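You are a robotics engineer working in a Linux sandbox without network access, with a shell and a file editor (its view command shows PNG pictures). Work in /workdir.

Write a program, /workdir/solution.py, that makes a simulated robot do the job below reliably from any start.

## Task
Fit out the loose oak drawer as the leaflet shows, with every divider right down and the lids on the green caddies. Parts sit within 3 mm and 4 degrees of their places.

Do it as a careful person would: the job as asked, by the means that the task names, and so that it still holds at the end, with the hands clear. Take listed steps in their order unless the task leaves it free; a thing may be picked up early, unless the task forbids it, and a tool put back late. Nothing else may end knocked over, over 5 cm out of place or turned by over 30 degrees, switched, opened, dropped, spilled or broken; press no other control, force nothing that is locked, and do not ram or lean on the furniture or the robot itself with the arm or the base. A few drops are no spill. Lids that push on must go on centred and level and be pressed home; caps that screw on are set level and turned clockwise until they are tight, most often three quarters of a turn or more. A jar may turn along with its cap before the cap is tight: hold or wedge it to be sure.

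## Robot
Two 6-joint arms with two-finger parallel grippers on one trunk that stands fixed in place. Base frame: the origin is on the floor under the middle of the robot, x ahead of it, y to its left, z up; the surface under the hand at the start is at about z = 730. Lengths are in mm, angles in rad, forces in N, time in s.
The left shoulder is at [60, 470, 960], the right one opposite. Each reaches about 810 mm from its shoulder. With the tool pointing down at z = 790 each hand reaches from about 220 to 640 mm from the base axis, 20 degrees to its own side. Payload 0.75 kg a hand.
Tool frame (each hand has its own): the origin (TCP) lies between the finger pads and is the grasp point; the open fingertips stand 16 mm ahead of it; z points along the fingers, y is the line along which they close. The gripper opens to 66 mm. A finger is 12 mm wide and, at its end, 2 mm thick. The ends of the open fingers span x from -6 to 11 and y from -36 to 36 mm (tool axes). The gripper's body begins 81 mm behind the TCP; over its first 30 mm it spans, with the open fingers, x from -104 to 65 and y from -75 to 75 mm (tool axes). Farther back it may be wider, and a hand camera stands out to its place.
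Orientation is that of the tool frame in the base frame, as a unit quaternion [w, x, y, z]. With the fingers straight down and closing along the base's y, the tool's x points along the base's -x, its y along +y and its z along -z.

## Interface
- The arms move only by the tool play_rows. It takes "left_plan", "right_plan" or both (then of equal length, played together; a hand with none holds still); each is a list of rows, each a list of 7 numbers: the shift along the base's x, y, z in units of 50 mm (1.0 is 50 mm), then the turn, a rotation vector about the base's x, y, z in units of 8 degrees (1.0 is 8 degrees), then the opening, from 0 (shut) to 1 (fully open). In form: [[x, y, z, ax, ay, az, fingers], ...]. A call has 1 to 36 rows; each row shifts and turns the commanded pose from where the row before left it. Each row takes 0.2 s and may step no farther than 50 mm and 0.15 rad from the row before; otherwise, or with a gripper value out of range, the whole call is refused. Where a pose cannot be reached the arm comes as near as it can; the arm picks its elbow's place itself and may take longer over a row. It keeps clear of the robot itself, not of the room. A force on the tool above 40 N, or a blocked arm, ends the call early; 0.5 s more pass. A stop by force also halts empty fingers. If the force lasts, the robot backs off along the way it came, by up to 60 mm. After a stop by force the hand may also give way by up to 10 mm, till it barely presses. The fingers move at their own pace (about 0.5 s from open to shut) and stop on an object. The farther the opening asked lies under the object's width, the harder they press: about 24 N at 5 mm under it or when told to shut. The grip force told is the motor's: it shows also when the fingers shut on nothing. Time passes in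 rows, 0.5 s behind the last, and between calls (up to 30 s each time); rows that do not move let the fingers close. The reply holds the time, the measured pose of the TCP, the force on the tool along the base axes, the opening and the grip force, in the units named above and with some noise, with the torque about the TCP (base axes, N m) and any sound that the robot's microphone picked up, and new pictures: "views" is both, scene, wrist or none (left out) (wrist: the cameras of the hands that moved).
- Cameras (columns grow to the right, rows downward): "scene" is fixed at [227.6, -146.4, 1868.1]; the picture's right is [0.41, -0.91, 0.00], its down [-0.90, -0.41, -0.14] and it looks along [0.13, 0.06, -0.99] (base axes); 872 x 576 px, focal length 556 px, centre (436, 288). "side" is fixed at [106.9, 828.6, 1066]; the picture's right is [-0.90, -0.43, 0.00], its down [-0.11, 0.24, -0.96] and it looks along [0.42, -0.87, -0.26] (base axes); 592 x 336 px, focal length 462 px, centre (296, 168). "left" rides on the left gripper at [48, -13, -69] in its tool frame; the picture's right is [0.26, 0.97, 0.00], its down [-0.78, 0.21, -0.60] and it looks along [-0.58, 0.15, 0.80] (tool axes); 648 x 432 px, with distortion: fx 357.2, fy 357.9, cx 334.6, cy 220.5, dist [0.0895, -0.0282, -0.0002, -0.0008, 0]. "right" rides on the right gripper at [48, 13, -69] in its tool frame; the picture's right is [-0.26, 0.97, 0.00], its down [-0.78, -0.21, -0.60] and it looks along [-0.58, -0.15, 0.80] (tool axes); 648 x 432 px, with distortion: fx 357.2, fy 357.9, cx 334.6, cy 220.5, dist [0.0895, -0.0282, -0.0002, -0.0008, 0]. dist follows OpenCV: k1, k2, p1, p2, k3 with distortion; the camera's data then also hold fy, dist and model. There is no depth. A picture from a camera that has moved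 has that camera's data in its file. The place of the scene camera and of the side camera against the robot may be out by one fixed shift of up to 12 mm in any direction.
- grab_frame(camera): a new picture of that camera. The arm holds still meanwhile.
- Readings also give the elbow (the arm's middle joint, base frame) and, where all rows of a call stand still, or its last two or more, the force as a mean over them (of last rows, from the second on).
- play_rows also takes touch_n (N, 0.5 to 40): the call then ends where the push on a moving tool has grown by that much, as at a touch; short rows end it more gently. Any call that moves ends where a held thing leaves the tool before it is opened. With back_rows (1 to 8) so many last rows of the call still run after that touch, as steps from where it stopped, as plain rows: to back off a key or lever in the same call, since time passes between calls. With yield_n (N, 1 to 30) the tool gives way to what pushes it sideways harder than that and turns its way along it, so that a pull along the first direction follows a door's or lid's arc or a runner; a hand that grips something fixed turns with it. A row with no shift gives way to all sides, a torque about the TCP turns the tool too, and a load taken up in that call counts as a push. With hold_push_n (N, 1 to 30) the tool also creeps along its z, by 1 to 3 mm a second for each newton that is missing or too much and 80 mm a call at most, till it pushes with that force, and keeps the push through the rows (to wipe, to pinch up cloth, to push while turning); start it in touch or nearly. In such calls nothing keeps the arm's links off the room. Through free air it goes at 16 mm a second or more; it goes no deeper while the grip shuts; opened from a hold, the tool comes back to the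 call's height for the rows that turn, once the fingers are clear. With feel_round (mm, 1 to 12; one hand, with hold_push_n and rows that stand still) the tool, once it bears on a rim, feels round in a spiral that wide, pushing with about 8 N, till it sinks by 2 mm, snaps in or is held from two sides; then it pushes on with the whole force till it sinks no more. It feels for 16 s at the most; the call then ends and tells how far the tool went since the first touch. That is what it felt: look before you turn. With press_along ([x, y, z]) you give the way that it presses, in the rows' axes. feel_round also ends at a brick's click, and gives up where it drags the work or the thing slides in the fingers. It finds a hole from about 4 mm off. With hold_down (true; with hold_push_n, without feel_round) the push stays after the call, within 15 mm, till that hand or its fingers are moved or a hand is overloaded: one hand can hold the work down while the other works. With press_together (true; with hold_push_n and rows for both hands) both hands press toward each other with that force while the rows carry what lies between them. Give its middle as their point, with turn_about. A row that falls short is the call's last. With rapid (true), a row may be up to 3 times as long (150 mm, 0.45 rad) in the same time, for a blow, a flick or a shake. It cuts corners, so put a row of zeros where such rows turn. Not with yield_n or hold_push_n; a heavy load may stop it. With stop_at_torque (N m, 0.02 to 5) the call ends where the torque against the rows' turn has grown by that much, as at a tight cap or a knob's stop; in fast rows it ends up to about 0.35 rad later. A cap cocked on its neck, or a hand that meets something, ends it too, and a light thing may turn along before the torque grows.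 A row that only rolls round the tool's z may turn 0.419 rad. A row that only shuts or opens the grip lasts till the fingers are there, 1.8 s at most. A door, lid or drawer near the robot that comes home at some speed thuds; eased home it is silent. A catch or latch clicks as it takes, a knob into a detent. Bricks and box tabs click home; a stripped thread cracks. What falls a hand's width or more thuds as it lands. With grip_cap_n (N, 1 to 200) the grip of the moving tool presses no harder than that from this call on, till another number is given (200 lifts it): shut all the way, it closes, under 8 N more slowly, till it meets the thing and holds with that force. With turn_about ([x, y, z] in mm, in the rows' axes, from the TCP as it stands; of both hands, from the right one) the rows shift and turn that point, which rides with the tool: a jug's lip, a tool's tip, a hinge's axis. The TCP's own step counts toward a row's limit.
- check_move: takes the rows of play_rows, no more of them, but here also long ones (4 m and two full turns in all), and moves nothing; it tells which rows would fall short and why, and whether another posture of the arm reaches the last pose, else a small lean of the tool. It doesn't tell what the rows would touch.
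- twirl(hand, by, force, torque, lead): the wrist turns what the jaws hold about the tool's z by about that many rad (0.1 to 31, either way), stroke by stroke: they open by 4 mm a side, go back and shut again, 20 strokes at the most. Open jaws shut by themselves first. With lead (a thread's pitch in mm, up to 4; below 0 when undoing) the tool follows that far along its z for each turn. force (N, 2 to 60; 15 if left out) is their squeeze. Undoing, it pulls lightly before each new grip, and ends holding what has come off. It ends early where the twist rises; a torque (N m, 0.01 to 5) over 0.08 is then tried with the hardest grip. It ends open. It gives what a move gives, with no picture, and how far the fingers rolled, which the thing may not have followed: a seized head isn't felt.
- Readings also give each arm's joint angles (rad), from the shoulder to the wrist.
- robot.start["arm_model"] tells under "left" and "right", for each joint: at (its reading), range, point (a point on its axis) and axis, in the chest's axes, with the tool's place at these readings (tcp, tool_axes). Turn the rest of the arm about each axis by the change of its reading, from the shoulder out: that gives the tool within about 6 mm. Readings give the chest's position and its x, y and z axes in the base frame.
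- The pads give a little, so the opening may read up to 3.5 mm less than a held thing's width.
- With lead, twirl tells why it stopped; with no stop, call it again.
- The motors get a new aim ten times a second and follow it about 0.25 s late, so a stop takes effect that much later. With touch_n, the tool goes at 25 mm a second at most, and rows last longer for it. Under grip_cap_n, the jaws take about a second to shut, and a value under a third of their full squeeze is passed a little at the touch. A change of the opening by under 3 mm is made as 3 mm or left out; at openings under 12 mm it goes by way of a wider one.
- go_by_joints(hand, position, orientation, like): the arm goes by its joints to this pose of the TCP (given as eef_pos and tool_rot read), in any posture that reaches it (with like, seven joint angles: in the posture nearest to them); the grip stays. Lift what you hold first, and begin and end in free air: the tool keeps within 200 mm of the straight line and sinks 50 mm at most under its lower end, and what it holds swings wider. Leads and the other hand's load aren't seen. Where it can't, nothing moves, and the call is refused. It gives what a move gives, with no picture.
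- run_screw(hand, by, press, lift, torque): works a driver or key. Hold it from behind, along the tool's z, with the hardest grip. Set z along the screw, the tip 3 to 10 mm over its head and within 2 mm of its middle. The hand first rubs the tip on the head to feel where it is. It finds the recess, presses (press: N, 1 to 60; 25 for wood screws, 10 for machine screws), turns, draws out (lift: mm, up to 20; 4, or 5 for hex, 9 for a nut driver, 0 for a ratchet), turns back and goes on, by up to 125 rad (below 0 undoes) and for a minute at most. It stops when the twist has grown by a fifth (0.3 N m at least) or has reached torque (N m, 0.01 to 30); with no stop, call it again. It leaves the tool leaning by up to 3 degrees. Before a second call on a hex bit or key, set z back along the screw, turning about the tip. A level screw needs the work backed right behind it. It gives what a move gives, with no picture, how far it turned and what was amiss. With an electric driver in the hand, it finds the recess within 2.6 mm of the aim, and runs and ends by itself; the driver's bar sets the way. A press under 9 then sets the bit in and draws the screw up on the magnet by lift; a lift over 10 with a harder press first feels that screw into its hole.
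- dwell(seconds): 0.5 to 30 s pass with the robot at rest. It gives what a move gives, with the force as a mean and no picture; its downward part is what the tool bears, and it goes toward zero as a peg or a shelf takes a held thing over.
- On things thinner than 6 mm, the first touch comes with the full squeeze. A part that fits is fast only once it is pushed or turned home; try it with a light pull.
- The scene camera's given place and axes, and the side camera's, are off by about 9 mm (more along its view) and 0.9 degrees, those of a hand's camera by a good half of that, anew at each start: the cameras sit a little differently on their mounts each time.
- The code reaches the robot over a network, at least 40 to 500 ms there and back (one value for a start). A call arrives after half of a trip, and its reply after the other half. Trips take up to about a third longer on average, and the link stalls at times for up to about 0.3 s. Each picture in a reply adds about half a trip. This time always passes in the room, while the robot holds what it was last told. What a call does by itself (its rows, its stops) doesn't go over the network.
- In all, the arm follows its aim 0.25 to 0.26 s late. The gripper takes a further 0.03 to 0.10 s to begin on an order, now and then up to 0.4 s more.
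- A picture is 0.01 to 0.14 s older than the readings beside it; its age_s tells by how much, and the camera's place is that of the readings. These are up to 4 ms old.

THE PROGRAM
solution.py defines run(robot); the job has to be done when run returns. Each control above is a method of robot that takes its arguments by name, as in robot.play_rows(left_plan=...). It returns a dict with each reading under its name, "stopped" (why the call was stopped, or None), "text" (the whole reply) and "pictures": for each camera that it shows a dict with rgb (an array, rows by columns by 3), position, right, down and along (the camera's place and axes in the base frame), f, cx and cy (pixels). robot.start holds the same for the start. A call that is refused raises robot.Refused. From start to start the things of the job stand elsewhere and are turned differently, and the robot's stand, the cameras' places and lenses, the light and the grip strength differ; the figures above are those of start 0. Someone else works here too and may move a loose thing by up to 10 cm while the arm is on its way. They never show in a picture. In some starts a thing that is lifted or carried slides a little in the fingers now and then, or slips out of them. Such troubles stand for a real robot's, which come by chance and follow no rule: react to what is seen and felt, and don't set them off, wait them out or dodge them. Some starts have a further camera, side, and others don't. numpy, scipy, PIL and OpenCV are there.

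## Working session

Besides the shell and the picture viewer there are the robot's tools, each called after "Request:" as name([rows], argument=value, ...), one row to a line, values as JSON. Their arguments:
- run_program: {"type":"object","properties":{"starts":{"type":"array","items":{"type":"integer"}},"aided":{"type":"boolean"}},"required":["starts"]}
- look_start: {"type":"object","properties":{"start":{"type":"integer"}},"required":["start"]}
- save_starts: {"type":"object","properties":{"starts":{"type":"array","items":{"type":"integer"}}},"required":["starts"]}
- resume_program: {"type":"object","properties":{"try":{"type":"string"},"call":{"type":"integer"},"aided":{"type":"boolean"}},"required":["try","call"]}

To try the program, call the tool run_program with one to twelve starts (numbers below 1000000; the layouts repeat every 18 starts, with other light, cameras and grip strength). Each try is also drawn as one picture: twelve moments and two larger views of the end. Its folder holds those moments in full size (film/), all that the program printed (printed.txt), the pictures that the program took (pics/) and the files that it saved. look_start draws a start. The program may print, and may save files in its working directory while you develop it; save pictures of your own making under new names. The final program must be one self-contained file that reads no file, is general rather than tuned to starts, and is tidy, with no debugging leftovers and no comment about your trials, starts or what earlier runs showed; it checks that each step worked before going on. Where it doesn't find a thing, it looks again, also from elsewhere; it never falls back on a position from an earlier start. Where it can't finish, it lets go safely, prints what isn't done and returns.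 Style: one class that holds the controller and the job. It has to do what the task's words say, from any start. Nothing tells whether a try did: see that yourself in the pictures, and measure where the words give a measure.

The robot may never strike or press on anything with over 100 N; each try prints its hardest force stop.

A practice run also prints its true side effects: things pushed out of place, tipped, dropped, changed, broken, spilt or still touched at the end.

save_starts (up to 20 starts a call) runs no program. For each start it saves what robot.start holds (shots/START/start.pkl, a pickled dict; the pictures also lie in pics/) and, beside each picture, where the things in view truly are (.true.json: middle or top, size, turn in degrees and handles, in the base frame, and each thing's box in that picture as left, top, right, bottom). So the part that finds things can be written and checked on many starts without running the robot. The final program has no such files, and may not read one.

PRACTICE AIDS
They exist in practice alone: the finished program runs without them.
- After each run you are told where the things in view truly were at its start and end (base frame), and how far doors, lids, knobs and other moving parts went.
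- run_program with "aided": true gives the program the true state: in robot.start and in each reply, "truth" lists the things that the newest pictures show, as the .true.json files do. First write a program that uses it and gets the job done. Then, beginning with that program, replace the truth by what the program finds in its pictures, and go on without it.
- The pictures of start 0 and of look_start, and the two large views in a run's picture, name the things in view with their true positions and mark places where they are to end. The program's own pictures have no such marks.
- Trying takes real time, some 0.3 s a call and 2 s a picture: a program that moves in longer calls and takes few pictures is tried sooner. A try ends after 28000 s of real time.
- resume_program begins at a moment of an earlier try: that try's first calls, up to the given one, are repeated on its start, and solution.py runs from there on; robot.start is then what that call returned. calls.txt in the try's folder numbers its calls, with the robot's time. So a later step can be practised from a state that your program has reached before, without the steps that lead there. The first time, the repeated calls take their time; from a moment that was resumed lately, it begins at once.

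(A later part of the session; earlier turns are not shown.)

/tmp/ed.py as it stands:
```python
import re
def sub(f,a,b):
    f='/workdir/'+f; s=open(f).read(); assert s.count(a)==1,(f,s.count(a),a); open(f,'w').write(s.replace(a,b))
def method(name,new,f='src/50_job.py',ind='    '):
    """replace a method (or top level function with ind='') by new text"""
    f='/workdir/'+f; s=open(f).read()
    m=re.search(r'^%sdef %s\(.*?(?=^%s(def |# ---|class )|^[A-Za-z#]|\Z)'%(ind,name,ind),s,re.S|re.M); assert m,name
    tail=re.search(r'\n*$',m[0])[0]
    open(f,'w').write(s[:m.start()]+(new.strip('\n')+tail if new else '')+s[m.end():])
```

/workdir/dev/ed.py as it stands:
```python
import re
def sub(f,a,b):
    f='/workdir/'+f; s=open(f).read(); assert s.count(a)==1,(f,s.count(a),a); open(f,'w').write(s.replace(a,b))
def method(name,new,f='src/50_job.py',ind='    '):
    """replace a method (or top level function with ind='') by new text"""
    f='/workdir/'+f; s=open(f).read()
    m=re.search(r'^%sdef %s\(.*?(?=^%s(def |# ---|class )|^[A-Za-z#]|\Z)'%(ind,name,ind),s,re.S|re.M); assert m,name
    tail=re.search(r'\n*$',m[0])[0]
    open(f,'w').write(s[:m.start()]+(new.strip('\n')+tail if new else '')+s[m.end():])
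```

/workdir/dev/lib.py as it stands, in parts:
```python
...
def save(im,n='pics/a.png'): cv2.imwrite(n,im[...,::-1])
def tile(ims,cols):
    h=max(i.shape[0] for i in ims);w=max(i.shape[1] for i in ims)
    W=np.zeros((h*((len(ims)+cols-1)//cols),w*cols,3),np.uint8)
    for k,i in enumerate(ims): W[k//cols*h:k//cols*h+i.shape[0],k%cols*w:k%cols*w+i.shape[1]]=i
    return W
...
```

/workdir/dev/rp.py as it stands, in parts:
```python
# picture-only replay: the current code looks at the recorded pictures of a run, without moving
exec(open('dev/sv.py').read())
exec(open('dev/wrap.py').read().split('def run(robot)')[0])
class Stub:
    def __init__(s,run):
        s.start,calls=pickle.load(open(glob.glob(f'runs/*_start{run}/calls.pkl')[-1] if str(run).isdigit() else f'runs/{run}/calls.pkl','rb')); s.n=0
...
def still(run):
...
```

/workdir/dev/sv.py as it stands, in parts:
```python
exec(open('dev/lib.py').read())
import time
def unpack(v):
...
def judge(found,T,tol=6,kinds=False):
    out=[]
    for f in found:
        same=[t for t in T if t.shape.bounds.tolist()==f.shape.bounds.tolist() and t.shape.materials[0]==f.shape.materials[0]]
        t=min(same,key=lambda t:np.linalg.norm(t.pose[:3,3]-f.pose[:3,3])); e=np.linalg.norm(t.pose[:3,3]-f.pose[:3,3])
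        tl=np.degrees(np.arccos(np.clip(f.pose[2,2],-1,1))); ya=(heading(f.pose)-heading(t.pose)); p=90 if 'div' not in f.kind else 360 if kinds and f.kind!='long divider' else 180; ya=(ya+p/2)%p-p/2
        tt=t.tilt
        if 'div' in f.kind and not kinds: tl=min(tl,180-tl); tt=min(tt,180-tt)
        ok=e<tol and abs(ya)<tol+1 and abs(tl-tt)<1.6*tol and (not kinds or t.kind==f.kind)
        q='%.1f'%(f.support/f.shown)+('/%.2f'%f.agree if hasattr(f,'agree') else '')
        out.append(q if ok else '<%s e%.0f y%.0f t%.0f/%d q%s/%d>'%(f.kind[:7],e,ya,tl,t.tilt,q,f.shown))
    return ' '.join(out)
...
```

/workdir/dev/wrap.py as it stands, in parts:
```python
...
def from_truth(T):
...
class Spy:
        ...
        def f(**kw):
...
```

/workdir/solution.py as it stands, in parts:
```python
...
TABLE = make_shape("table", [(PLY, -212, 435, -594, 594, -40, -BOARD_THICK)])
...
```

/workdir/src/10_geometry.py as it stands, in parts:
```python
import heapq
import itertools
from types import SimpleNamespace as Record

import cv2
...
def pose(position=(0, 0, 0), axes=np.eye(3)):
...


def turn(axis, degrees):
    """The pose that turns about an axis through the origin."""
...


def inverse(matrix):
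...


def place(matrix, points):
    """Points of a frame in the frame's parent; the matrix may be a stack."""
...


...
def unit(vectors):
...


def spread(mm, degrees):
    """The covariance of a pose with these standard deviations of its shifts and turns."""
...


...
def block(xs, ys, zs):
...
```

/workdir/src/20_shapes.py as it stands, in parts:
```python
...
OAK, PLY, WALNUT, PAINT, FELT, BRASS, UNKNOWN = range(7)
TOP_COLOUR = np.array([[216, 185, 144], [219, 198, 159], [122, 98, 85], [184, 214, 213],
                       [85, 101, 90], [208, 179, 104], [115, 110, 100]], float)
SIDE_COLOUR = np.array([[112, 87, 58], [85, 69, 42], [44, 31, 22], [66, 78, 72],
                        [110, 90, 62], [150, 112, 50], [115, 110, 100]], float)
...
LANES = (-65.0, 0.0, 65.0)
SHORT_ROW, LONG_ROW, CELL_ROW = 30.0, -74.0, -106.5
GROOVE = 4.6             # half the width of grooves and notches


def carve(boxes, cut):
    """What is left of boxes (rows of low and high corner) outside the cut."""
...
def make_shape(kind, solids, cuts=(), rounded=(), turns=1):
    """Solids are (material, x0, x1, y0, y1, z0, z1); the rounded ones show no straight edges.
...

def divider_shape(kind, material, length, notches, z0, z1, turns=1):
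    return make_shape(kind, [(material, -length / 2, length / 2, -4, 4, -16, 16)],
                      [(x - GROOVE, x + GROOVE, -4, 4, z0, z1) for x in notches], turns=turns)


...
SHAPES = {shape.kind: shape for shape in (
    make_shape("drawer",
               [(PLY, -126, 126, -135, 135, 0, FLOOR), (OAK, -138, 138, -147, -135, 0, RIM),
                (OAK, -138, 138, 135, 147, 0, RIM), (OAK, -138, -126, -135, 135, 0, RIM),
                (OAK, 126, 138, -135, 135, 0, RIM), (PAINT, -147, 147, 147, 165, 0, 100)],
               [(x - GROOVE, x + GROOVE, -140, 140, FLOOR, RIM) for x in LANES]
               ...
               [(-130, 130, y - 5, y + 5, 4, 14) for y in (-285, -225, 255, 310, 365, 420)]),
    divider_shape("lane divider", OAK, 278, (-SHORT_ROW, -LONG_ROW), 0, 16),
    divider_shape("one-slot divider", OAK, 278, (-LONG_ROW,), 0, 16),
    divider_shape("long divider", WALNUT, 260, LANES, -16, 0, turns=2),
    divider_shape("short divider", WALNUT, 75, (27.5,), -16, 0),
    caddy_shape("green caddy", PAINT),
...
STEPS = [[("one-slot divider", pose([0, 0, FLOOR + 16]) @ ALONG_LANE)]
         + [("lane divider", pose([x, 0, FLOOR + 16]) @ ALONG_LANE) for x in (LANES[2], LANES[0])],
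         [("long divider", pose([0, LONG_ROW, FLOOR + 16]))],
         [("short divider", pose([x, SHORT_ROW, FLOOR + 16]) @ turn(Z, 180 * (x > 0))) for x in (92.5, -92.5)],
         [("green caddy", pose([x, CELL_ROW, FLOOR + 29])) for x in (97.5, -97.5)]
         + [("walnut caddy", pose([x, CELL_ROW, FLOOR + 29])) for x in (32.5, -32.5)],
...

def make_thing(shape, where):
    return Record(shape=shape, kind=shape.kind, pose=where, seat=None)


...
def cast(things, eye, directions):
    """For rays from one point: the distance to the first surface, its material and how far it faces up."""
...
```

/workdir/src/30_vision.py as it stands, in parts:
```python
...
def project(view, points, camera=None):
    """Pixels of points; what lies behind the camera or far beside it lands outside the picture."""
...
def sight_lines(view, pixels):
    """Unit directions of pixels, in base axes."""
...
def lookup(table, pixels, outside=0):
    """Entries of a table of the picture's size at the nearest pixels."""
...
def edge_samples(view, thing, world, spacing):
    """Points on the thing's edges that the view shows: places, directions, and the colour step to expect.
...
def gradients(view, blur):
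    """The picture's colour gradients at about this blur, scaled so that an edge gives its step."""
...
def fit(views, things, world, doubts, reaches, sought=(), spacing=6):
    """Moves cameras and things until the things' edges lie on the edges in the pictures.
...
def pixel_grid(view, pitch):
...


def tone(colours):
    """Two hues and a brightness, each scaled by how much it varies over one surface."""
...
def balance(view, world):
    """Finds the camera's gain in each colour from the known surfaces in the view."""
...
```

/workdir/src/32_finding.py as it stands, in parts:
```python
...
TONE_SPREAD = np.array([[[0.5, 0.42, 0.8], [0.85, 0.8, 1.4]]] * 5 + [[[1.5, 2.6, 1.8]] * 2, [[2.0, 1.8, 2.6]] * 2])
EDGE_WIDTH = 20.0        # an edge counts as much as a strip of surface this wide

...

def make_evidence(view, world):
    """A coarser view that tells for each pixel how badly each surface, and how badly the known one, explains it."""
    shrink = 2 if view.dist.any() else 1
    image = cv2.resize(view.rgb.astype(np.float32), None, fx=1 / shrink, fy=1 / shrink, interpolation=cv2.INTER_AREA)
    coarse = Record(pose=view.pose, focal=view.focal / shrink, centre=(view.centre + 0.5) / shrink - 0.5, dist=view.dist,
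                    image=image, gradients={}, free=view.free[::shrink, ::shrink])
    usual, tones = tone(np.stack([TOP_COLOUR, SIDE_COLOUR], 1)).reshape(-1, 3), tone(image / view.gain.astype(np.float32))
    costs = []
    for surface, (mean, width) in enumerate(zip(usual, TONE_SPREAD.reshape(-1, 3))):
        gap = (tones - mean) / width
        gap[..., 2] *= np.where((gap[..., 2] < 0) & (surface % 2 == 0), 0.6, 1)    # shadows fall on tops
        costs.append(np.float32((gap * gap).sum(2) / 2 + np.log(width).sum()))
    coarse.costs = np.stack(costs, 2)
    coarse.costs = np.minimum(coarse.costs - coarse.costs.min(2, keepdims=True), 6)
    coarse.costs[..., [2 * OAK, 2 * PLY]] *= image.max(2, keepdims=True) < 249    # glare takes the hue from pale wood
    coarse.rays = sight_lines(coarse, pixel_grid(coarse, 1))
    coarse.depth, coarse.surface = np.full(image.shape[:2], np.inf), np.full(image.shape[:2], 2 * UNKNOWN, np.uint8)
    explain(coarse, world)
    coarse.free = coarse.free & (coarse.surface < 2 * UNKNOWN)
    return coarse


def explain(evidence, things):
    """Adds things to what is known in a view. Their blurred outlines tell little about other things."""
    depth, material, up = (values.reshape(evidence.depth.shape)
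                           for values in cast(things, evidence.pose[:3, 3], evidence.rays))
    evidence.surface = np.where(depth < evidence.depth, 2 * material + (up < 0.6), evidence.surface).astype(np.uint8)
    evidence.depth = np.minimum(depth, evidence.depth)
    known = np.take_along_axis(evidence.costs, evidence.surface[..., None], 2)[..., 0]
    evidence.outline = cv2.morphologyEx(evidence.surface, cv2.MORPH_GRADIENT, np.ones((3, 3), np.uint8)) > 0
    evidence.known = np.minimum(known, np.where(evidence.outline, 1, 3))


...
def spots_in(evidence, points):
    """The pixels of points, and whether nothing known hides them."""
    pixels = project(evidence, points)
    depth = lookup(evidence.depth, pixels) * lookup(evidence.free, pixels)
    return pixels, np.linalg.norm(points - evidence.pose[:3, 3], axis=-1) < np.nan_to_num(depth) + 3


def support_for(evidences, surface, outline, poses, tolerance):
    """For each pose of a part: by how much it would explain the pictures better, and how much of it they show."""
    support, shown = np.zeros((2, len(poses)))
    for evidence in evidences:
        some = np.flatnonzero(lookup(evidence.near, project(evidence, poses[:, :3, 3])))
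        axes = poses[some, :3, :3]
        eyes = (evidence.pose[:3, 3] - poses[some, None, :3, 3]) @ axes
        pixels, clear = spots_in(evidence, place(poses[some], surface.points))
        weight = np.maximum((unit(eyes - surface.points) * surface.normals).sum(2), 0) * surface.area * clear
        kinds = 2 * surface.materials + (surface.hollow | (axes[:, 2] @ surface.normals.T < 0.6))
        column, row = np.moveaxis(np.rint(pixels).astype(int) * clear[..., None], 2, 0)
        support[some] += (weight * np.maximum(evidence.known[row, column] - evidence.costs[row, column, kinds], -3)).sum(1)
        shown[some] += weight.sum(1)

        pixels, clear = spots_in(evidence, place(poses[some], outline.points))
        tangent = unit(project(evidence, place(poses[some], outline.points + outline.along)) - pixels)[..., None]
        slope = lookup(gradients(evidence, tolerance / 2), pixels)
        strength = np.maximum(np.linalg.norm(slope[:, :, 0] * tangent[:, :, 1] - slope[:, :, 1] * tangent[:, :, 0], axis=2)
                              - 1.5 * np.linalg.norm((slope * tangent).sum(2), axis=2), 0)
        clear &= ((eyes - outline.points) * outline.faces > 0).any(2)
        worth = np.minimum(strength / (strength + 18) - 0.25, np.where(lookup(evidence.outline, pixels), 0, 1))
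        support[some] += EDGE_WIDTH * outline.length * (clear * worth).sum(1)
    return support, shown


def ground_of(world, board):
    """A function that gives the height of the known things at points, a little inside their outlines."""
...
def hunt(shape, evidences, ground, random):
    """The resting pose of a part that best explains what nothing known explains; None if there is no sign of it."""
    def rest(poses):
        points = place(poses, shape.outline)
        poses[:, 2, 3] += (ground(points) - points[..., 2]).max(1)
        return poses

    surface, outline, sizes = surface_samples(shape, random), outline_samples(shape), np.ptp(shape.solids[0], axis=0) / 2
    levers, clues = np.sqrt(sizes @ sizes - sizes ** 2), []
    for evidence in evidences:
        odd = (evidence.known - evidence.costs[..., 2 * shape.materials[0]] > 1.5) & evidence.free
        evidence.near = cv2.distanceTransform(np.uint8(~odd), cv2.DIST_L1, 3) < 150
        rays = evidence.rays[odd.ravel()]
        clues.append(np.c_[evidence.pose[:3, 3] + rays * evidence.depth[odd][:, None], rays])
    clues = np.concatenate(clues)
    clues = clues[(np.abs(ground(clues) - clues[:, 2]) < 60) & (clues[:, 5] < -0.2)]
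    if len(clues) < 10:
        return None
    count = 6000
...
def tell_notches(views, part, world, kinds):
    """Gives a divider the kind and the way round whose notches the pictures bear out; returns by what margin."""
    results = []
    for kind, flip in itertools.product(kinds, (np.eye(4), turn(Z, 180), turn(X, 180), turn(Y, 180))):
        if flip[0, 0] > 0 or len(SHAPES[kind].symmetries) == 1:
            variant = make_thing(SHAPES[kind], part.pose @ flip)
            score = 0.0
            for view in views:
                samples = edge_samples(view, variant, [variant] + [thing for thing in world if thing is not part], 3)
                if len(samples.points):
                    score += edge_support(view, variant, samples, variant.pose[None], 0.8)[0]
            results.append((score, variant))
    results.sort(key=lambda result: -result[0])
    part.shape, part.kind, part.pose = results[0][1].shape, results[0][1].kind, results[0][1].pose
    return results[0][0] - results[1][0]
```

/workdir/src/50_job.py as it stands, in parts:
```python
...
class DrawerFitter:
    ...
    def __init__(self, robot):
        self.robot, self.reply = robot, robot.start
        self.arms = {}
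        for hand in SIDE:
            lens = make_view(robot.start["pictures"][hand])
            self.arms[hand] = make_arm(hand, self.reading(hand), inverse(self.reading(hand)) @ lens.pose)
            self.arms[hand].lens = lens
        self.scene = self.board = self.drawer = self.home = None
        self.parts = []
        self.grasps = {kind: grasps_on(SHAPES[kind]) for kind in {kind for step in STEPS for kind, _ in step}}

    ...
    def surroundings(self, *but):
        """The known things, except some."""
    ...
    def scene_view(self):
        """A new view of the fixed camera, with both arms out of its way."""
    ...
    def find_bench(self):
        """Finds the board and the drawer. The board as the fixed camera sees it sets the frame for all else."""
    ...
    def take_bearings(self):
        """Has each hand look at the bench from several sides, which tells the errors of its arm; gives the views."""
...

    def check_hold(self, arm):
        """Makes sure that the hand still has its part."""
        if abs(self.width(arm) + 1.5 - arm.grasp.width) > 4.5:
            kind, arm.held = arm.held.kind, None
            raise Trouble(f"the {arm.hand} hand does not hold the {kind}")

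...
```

```bash
cd /workdir; cat > /tmp/e.py <<'E'
exec(open('/workdir/dev/ed.py').read())
sub('src/32_finding.py','''    depth = lookup(evidence.depth, pixels) * lookup(evidence.free, pixels)
    return pixels, np.linalg.norm(points - evidence.pose[:3, 3], axis=-1) < np.nan_to_num(depth) + 3
''','''    distance = np.linalg.norm(points - evidence.pose[:3, 3], axis=-1)
    return pixels, lookup(evidence.free, pixels) & (distance < lookup(evidence.depth, pixels) + 3)
''')
sub('src/20_shapes.py','pose=where, seat=None)','pose=where, seat=None, sure=False)')
sub('src/20_shapes.py','''

def make_thing''','''KIT = Counter(kind for step in STEPS for kind, _ in step)
OAK_DIVIDERS = ("one-slot divider", "lane divider")


def make_thing''')
sub('src/10_geometry.py','import itertools\n','import itertools\nfrom collections import Counter\n')
sub('src/50_job.py','for kind in {kind for step in STEPS for kind, _ in step}}','for kind in KIT}')
sub('src/50_job.py','''    def check_hold(self, arm):''','''    def missing(self):
        return KIT - Counter(part.kind for part in self.parts)

    def recognise(self, views):
        """Seeks all parts that are not known for sure in these views."""
        self.parts = [part for part in self.parts if part.sure]
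        random, world, found = np.random.default_rng(len(views)), self.surroundings(), []
        evidences = [make_evidence(view, world) for view in views]
        for kind in sorted(self.missing().elements(), key=HUNTING_ORDER.index):
            part = hunt(SHAPES[kind], evidences, ground_of(world + found, self.board), random)
            if part and part.support > max(0.5 * part.shown, 1500):
                found.append(part)
                for evidence in evidences:
                    explain(evidence, [part])
        fit(views, [self.board, self.drawer] + self.parts + found, world + found,
            [(view, spread(0.7, 0.13)) for view in views[1:]] + [(part, spread(2.5, 4)) for part in found],
            (5, 4, 3, 2, 1.5, 1.5), spacing=8)
        for part in sorted(found, key=lambda part: -part.agree):
            kinds = [kind for kind in self.missing() if kind == part.kind or {kind, part.kind} <= set(OAK_DIVIDERS)]
            part.margin = tell_notches(views, part, world + found, kinds) if part.kind.endswith("divider") else np.inf
            part.sure = len(views) > 1 and part.agree > 0.6 and part.seen > 60 and part.margin > 5
            self.parts.append(part)

    def check_hold(self, arm):''')
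sub('src/32_finding.py','EDGE_WIDTH =','''HUNTING_ORDER = (*OAK_DIVIDERS, "long divider", "lid", "walnut caddy", "green caddy", "short divider")
EDGE_WIDTH =''')
sub('src/32_finding.py','''    part.shape, part.kind, part.pose = results''','''    for view in views:
        view.gradients.clear()
    part.shape, part.kind, part.pose = results''')
sub('dev/sv.py',"+('/%.2f'%f.agree if hasattr(f,'agree') else '')","+('/%.2f/%d'%(f.agree,f.seen) if hasattr(f,'agree') else '')+('/m%.0f'%f.margin if getattr(f,'margin',np.inf)<np.inf else '')+('' if getattr(f,'sure',1) else '?')")
E
python3 /tmp/e.py
cat > dev/t36.py <<'E'
exec(open('dev/rp.py').read())
for run in sys.argv[1:]:
    os.chdir('/workdir'); d=still(run); os.chdir(f'/tmp/still{run}'); d.out=open('out.txt','w'); t=time.time()
    d.find_bench(); T=from_truth(d.robot.start['truth']); M=d.board.pose@inverse([t for t in T if t.kind=='board'][0].pose)
    for x in T: x.pose=M@x.pose
    d.robot.n=0; sc=d.scene_view(); balance(sc,d.surroundings()); d.recognise([sc]); first=judge(d.parts,T,12)
    V=d.take_bearings(); d.recognise([sc]+V)
    print(run,'%.0fs'%(time.time()-t),' '.join('%.2f'%v.agree for v in V),'\n   scene:',' '.join(re.findall('<.*?>',first)),'\n   all:',judge(d.parts,T,2.0,True),dict(d.missing()),flush=True)
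    pickle.dump(([dict({k:x for k,x in vars(v).items() if k not in('arm','rgb','image','free','gradients')},png=cv2.imencode('.png',v.rgb)[1],free=cv2.imencode('.png',v.free.astype(np.uint8))[1]) for v in [sc]+V],[(p.kind,p.pose) for p in [d.board,d.drawer]+d.parts]),open('res.pkl','wb'))
E
sed -i 's/^import time/import time,re/' dev/sv.py
(timeout 570 python3 dev/t36.py 18 22 > /tmp/o2 2>&1 &  timeout 570 python3 dev/t36.py 31 35; wait; cat /tmp/o2)
```

```text
31 96s 0.85 0.91 0.88 0.88 0.89 0.86 0.87 0.90 0.89 0.93 0.94 0.87 0.87 
   scene: <short d e5 y1 t30/56 q3.0/0.68/20/m1?/1735> 
   all: 3.1/0.98/185 2.9/0.96/98 1.3/0.95/304 3.3/0.93/587/m45 4.0/0.92/246/m23 3.6/0.89/432/m44 2.7/0.89/105 3.6/0.89/327 1.6/0.88/120 3.0/0.87/295/m73 3.5/0.78/500/m68 <short d e4 y0 t32/56 q2.5/0.62/125/m4?/7135> {}
35 102s 0.74 0.75 0.84 0.90 0.86 0.91 0.89 0.87 0.92 0.83 0.90 0.92 0.88 0.86 
   scene: <walnut  e0 y-0 t179/0 q3.2/1.00/22?/5477> <short d e20 y-8 t39/0 q8.2/0.82/22/m2?/660> 
   all: 2.9/0.95/273 3.4/0.94/459/m24 3.3/0.94/298 3.3/0.94/305/m84 <lid e2 y0 t3/0 q3.2/0.92/126/13258> 1.7/0.92/188 3.3/0.92/137/m3? 2.2/0.91/306 3.1/0.87/122 3.6/0.86/520/m17 3.5/0.85/555/m72 2.9/0.82/81/m7 {}
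18 87s 0.70 0.85 0.89 0.85 0.84 0.83 0.95 0.89 0.84 0.86 0.86 0.74 0.77 
   scene:  
   all: 3.9/0.99/103/m21 2.8/0.98/122 3.0/0.97/102 3.1/0.94/253/m29 <lane di e0 y-0 t0/0 q4.5/0.92/323/m1?/17916> 3.5/0.92/119 3.5/0.90/166 3.5/0.87/365/m53 2.6/0.84/110/m9 3.1/0.83/327 <one-slo e1 y0 t0/0 q3.1/0.74/396/m60/25377> 2.9/0.73/169 {}
22 84s 0.76 0.98 0.92 0.97 0.97 0.91 0.96 0.90 0.89 0.84 0.74 0.81 
   scene:  
   all: 4.1/0.99/345/m25 3.8/0.97/336/m106 3.9/0.97/374/m106 2.0/0.97/243 3.6/0.94/163 3.2/0.90/294/m31 3.2/0.89/142 2.2/0.89/114 1.7/0.82/98/m7 3.4/0.81/337 3.6/0.81/235 2.3/0.67/82/m3? {}
```

```bash
cd /workdir; cat > dev/t37.py <<'E'
# crops of a found part in its best views: t37.py RUN x y [RUN x y ...]
exec(open('dev/sv.py').read())
ims=[]; A=sys.argv[1:]
for run,x,y in zip(A[::3],A[1::3],A[2::3]):
    V,P=pickle.load(open(f'/tmp/still{run}/res.pkl','rb')); V=[unpack(v) for v in V]; W=[make_thing(SHAPES[k],p) for k,p in P]
    p=min(W[2:],key=lambda t:np.hypot(*(t.pose[:2,3]-[float(x),float(y)]))); W.append(make_thing(TABLE,W[0].pose)); print(p.kind,p.pose.round(2)[:3])
    V.sort(key=lambda v:-len(edge_samples(v,p,W,4).points))
    for v in V[:4]:
        uv=project(v,place(p.pose,block(*p.shape.bounds.T))); c=(uv.min(0)+uv.max(0))/2; r=max(np.ptp(uv,axis=0).max()*.6,30); sc=160/r
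        M=np.array([[sc,0,160-sc*c[0]],[0,sc,160-sc*c[1]]]); im=cv2.warpAffine((255*(v.rgb/255.)**.7).astype(np.uint8),M,(320,320),flags=cv2.INTER_CUBIC)
        for u in project(v,place(p.pose,edge_samples(v,p,W,5).points))*sc+M[:,2]: cv2.circle(im,tuple((u*16).round().astype(int)),14,(0,0,255),-1,cv2.LINE_AA,4)
        ims.append(im)
save(tile(ims,4))
E
timeout 100 python3 dev/t37.py 31 680 -303 18 498 128 22 727 -218
```

```text
short divider [[  -0.01   -0.85    0.53  682.06]
 [   1.     -0.01   -0.01 -301.17]
 [   0.01    0.53    0.85  745.18]]
lane divider [[ -1.     0.1    0.   503.5 ]
 [ -0.1   -1.    -0.01 136.23]
 [  0.    -0.01   1.   754.87]]
short divider [[   0.04    1.      0.02  732.22]
 [  -1.      0.04    0.01 -221.9 ]
 [   0.01   -0.03    1.    745.27]]
```

View /workdir/pics/a.png

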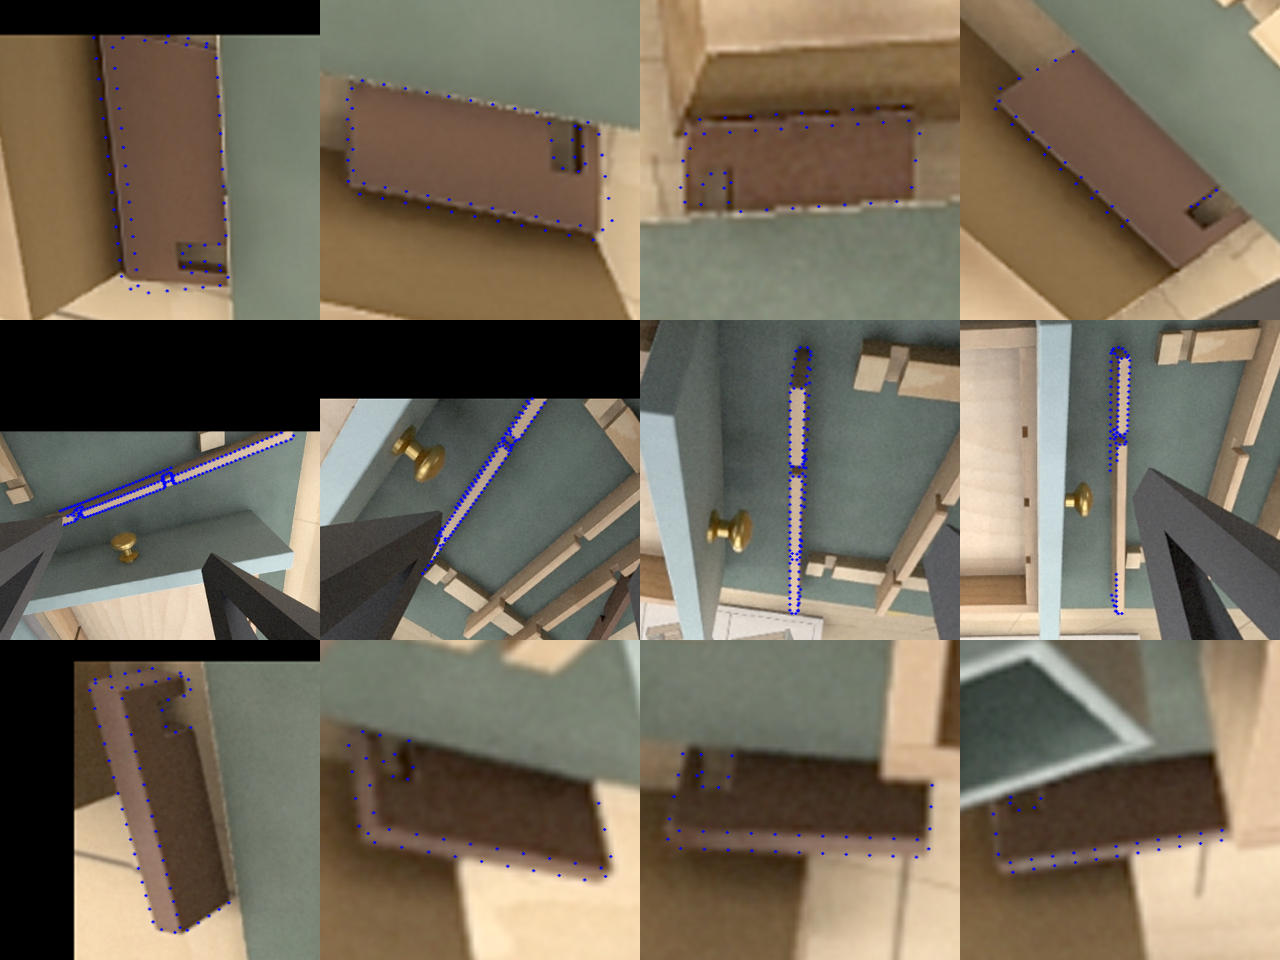

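```bash
cd /workdir; cat > /tmp/e.py <<'E'
exec(open('/workdir/dev/ed.py').read())
method('make_evidence','''
def make_evidence(view, world):
    """A coarser view that tells for each pixel how badly each material, as a top, slope or side, explains it."""
    shrink = 2 if view.dist.any() else 1
    image = cv2.resize(view.rgb.astype(np.float32), None, fx=1 / shrink, fy=1 / shrink, interpolation=cv2.INTER_AREA)
    coarse = Record(pose=view.pose, focal=view.focal / shrink, centre=(view.centre + 0.5) / shrink - 0.5, dist=view.dist,
                    image=image, gradients={}, free=view.free[::shrink, ::shrink])
    tones, costs = tone(image / view.gain), []
    for top, side, widths in zip(tone(TOP_COLOUR), tone(SIDE_COLOUR), TONE_SPREAD):
        gaps = (tones - np.array([top, side])[:, None, None]) / widths[:, None, None]
        gaps[0, ..., 2] *= np.where(gaps[0, ..., 2] < 0, 0.6, 1)    # shadows fall on tops
        as_top, as_side = np.float32((gaps * gaps).sum(3) / 2 + np.log(widths).sum(1)[:, None, None])
        costs += [as_top, np.minimum(as_top, as_side), as_side]
    coarse.costs = np.minimum(np.stack(costs, 2) - np.min(costs, axis=0)[..., None], 6)
    coarse.costs[..., [3 * OAK, 3 * PLY]] *= image.max(2, keepdims=True) < 249    # glare takes the hue from pale wood
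    coarse.rays = sight_lines(coarse, pixel_grid(coarse, 1))
    coarse.depth, coarse.surface = np.full(image.shape[:2], np.inf), np.full(image.shape[:2], 3 * UNKNOWN, np.uint8)
    explain(coarse, world)
    coarse.free = coarse.free & (coarse.surface < 3 * UNKNOWN)
    return coarse


def surface_kind(material, up):
    return (3 * material + (up < 0.95) + (up < 0.3)).astype(np.uint8)
''','src/32_finding.py','')
sub('src/32_finding.py','2 * material + (up < 0.6), evidence.surface).astype(np.uint8)','surface_kind(material, up), evidence.surface)')
sub('src/32_finding.py','kinds = 2 * surface.materials + (surface.hollow | (axes[:, 2] @ surface.normals.T < 0.6))','kinds = surface_kind(surface.materials, axes[:, 2] @ surface.normals.T * ~surface.hollow)')
sub('src/32_finding.py','evidence.costs[..., 2 * shape.materials[0]] > 1.5','evidence.costs[..., 3 * shape.materials[0]] > 1.5')
method('tell_notches','''
def notch_support(views, world, where, notch):
    """By how much the pictures show a gap in a divider here, and not the same wood as on both sides of it."""
    x, z = notch
    points = np.r_[block([x], (-2, 0, 2), [2 * z]), block([x], (-4, 4), z * np.array([0.5, 0.9, 1.3, 1.7]))]
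    normals = np.where(np.abs(points[:, 1:2]) == 4, np.sign(points) * Y, np.sign(z) * Z) @ where[:3, :3].T
    points, support = place(where, np.r_[points, points - 7.3 * X, points + 7.3 * X]), 0.0
    for view in views:
        rays, pixels = points - view.pose[:3, 3], project(view, points)
        distance = np.linalg.norm(rays, axis=1)
        shown = lookup(view.free, pixels) & (cast(world, view.pose[:3, 3], unit(rays))[0] > distance - 1)
        weight = shown.reshape(3, -1).all(0) * np.maximum(-(unit(rays[:len(normals)]) * normals).sum(1) - 0.15, 0)
        middle, *sides = np.log(lookup(view.image, pixels) + 12).reshape(3, -1, 3)
        contrast = np.abs(sides - middle).max(2).min(0)
        support += weight @ ((contrast - 0.07) / (contrast + 0.07)) * min(view.focal[0] / distance[0], 1.5)
    return support


def tell_notches(views, part, world):
    """Gives a divider the kind and the way round whose notches the pictures bear out; returns by what margin."""
    results, others = [], [thing for thing in world if thing is not part]
    for kind, flip in itertools.product(OAK_DIVIDERS if part.kind in OAK_DIVIDERS else [part.kind],
                                        (np.eye(4), turn(X, 180), turn(Z, 180), turn(Y, 180))):
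        if flip[0, 0] > 0 or len(SHAPES[kind].symmetries) == 1:
            support = sum(notch_support(views, others, part.pose @ flip, notch) for notch in NOTCHES[kind])
            results.append((support, kind, part.pose @ flip))
    results.sort(key=lambda result: -result[0])
    support, part.kind, part.pose = results[0]
    part.shape = SHAPES[part.kind]
    return support - results[1][0]
''','src/32_finding.py','')
sub('src/20_shapes.py','''def divider_shape(kind, material, length, notches, z0, z1, turns=1):
    return make_shape(kind, [(material, -length / 2, length / 2, -4, 4, -16, 16)],
                      [(x - GROOVE, x + GROOVE, -4, 4, z0, z1) for x in notches], turns=turns)''','''def divider_shape(kind, material, length, turns=1):
    return make_shape(kind, [(material, -length / 2, length / 2, -4, 4, -16, 16)],
                      [(x - GROOVE, x + GROOVE, -4, 4, z - 8, z + 8) for x, z in NOTCHES[kind]], turns=turns)''')
sub('src/20_shapes.py','''    divider_shape("lane divider", OAK, 278, (-SHORT_ROW, -LONG_ROW), 0, 16),
    divider_shape("one-slot divider", OAK, 278, (-LONG_ROW,), 0, 16),
    divider_shape("long divider", WALNUT, 260, LANES, -16, 0, turns=2),
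    divider_shape("short divider", WALNUT, 75, (27.5,), -16, 0),''','''    divider_shape("lane divider", OAK, 278),
    divider_shape("one-slot divider", OAK, 278),
    divider_shape("long divider", WALNUT, 260, turns=2),
    divider_shape("short divider", WALNUT, 75),''')
sub('src/20_shapes.py','''grooves and notches
''','''grooves and notches
NOTCHES = {"lane divider": [(-SHORT_ROW, 8), (-LONG_ROW, 8)], "one-slot divider": [(-LONG_ROW, 8)],
           "long divider": [(x, -8) for x in LANES], "short divider": [(27.5, -8)]}    # the x and z of their middles
''')
sub('src/50_job.py','''        for part in sorted(found, key=lambda part: -part.agree):
            kinds = [kind for kind in self.missing() if kind == part.kind or {kind, part.kind} <= set(OAK_DIVIDERS)]
            part.margin = tell_notches(views, part, world + found, kinds) if part.kind.endswith("divider") else np.inf
            part.sure = len(views) > 1 and part.agree > 0.6 and part.seen > 60 and part.margin > 5
            self.parts.append(part)
''','''        for part in found:
            part.margin = tell_notches(views, part, world + found) if part.kind in NOTCHES else np.inf
        for part in sorted(found, key=lambda part: -part.margin):
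            part.sure = part.kind in self.missing() and part.agree > 0.65 and part.seen > 70 and part.margin > 2.5
            self.parts.append(part)
''')
sub('dev/sv.py',"'/m%.0f'","'/m%.1f'")
sub('dev/t36.py',"first=judge(d.parts,T,12)","first=judge(d.parts,T,12)\n    for p in d.parts: p.sure=False")
E
python3 /tmp/e.py; (timeout 570 python3 dev/t36.py 18 22 > /tmp/o2 2>&1 &  timeout 570 python3 dev/t36.py 31 35; wait; cat /tmp/o2)
```

```text
31 133s 0.87 0.93 0.88 0.86 0.92 0.86 0.87 0.90 0.89 0.92 0.95 0.90 0.85 
   scene: <walnut  e10 y3 t156/0 q3.4/0.44/32?/5393> <green c e15 y-2 t22/0 q2.4/0.71/28?/2930> <one-slo e28 y2 t14/0 q7.1/0.84/64/m0.7?/2213> 
   all: 3.0/0.98/185 2.9/0.95/98 3.6/0.89/325 2.9/0.89/105 1.4/0.95/303 1.6/0.88/120 2.3/0.73/289/m25.2 3.3/0.93/588/m14.1 3.6/0.89/431/m10.7 <short d e1 y2 t69/56 q2.7/0.67/124/m10.4/7196> 3.8/0.92/431/m10.4 4.1/0.92/247/m3.9 {}
35 145s 0.74 0.76 0.83 0.90 0.87 0.91 0.88 0.87 0.92 0.84 0.91 0.92 0.88 0.85 
   scene: <walnut  e0 y-0 t179/0 q3.5/1.00/27?/5459> <walnut  e10 y1 t155/0 q3.6/0.54/22?/5417> <short d e19 y-7 t35/0 q7.0/0.91/23/m0.0?/774> 
   all: <lid e2 y0 t3/0 q3.3/0.92/126/13213> 3.1/0.86/122 3.3/0.94/298 2.9/0.94/274 2.2/0.90/309 1.7/0.92/188 3.2/0.94/306/m23.3 3.6/0.87/520/m12.4 3.5/0.87/508/m11.3 3.4/0.94/459/m11.3 2.9/0.82/81/m2.0? 3.3/0.91/143/m0.5? {}
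18 121s 0.71 0.86 0.89 0.89 0.82 0.85 0.95 0.88 0.84 0.86 0.86 0.74 0.78 
   scene:  
   all: 3.5/0.90/166 3.5/0.92/119 3.1/0.82/327 2.9/0.74/169 2.7/0.99/122 2.9/0.98/101 3.1/0.94/253/m12.1 3.3/0.77/384/m11.9 3.7/0.94/379/m9.6 4.1/0.87/372/m5.4 3.9/0.99/103/m2.9 2.6/0.84/109/m0.6? {}
22 119s 0.76 0.98 0.92 0.98 0.97 0.91 0.96 0.89 0.89 0.84 0.74 0.82 
   scene:  
   all: 3.6/0.94/163 3.2/0.90/141 3.3/0.81/335 3.5/0.80/235 1.9/0.96/244 2.2/0.89/113 3.2/0.90/294/m19.5 3.9/0.97/374/m12.2 3.8/0.97/336/m9.7 4.1/0.99/345/m9.1 2.0/0.66/83/m3.0 1.7/0.84/97/m0.9? {}
```

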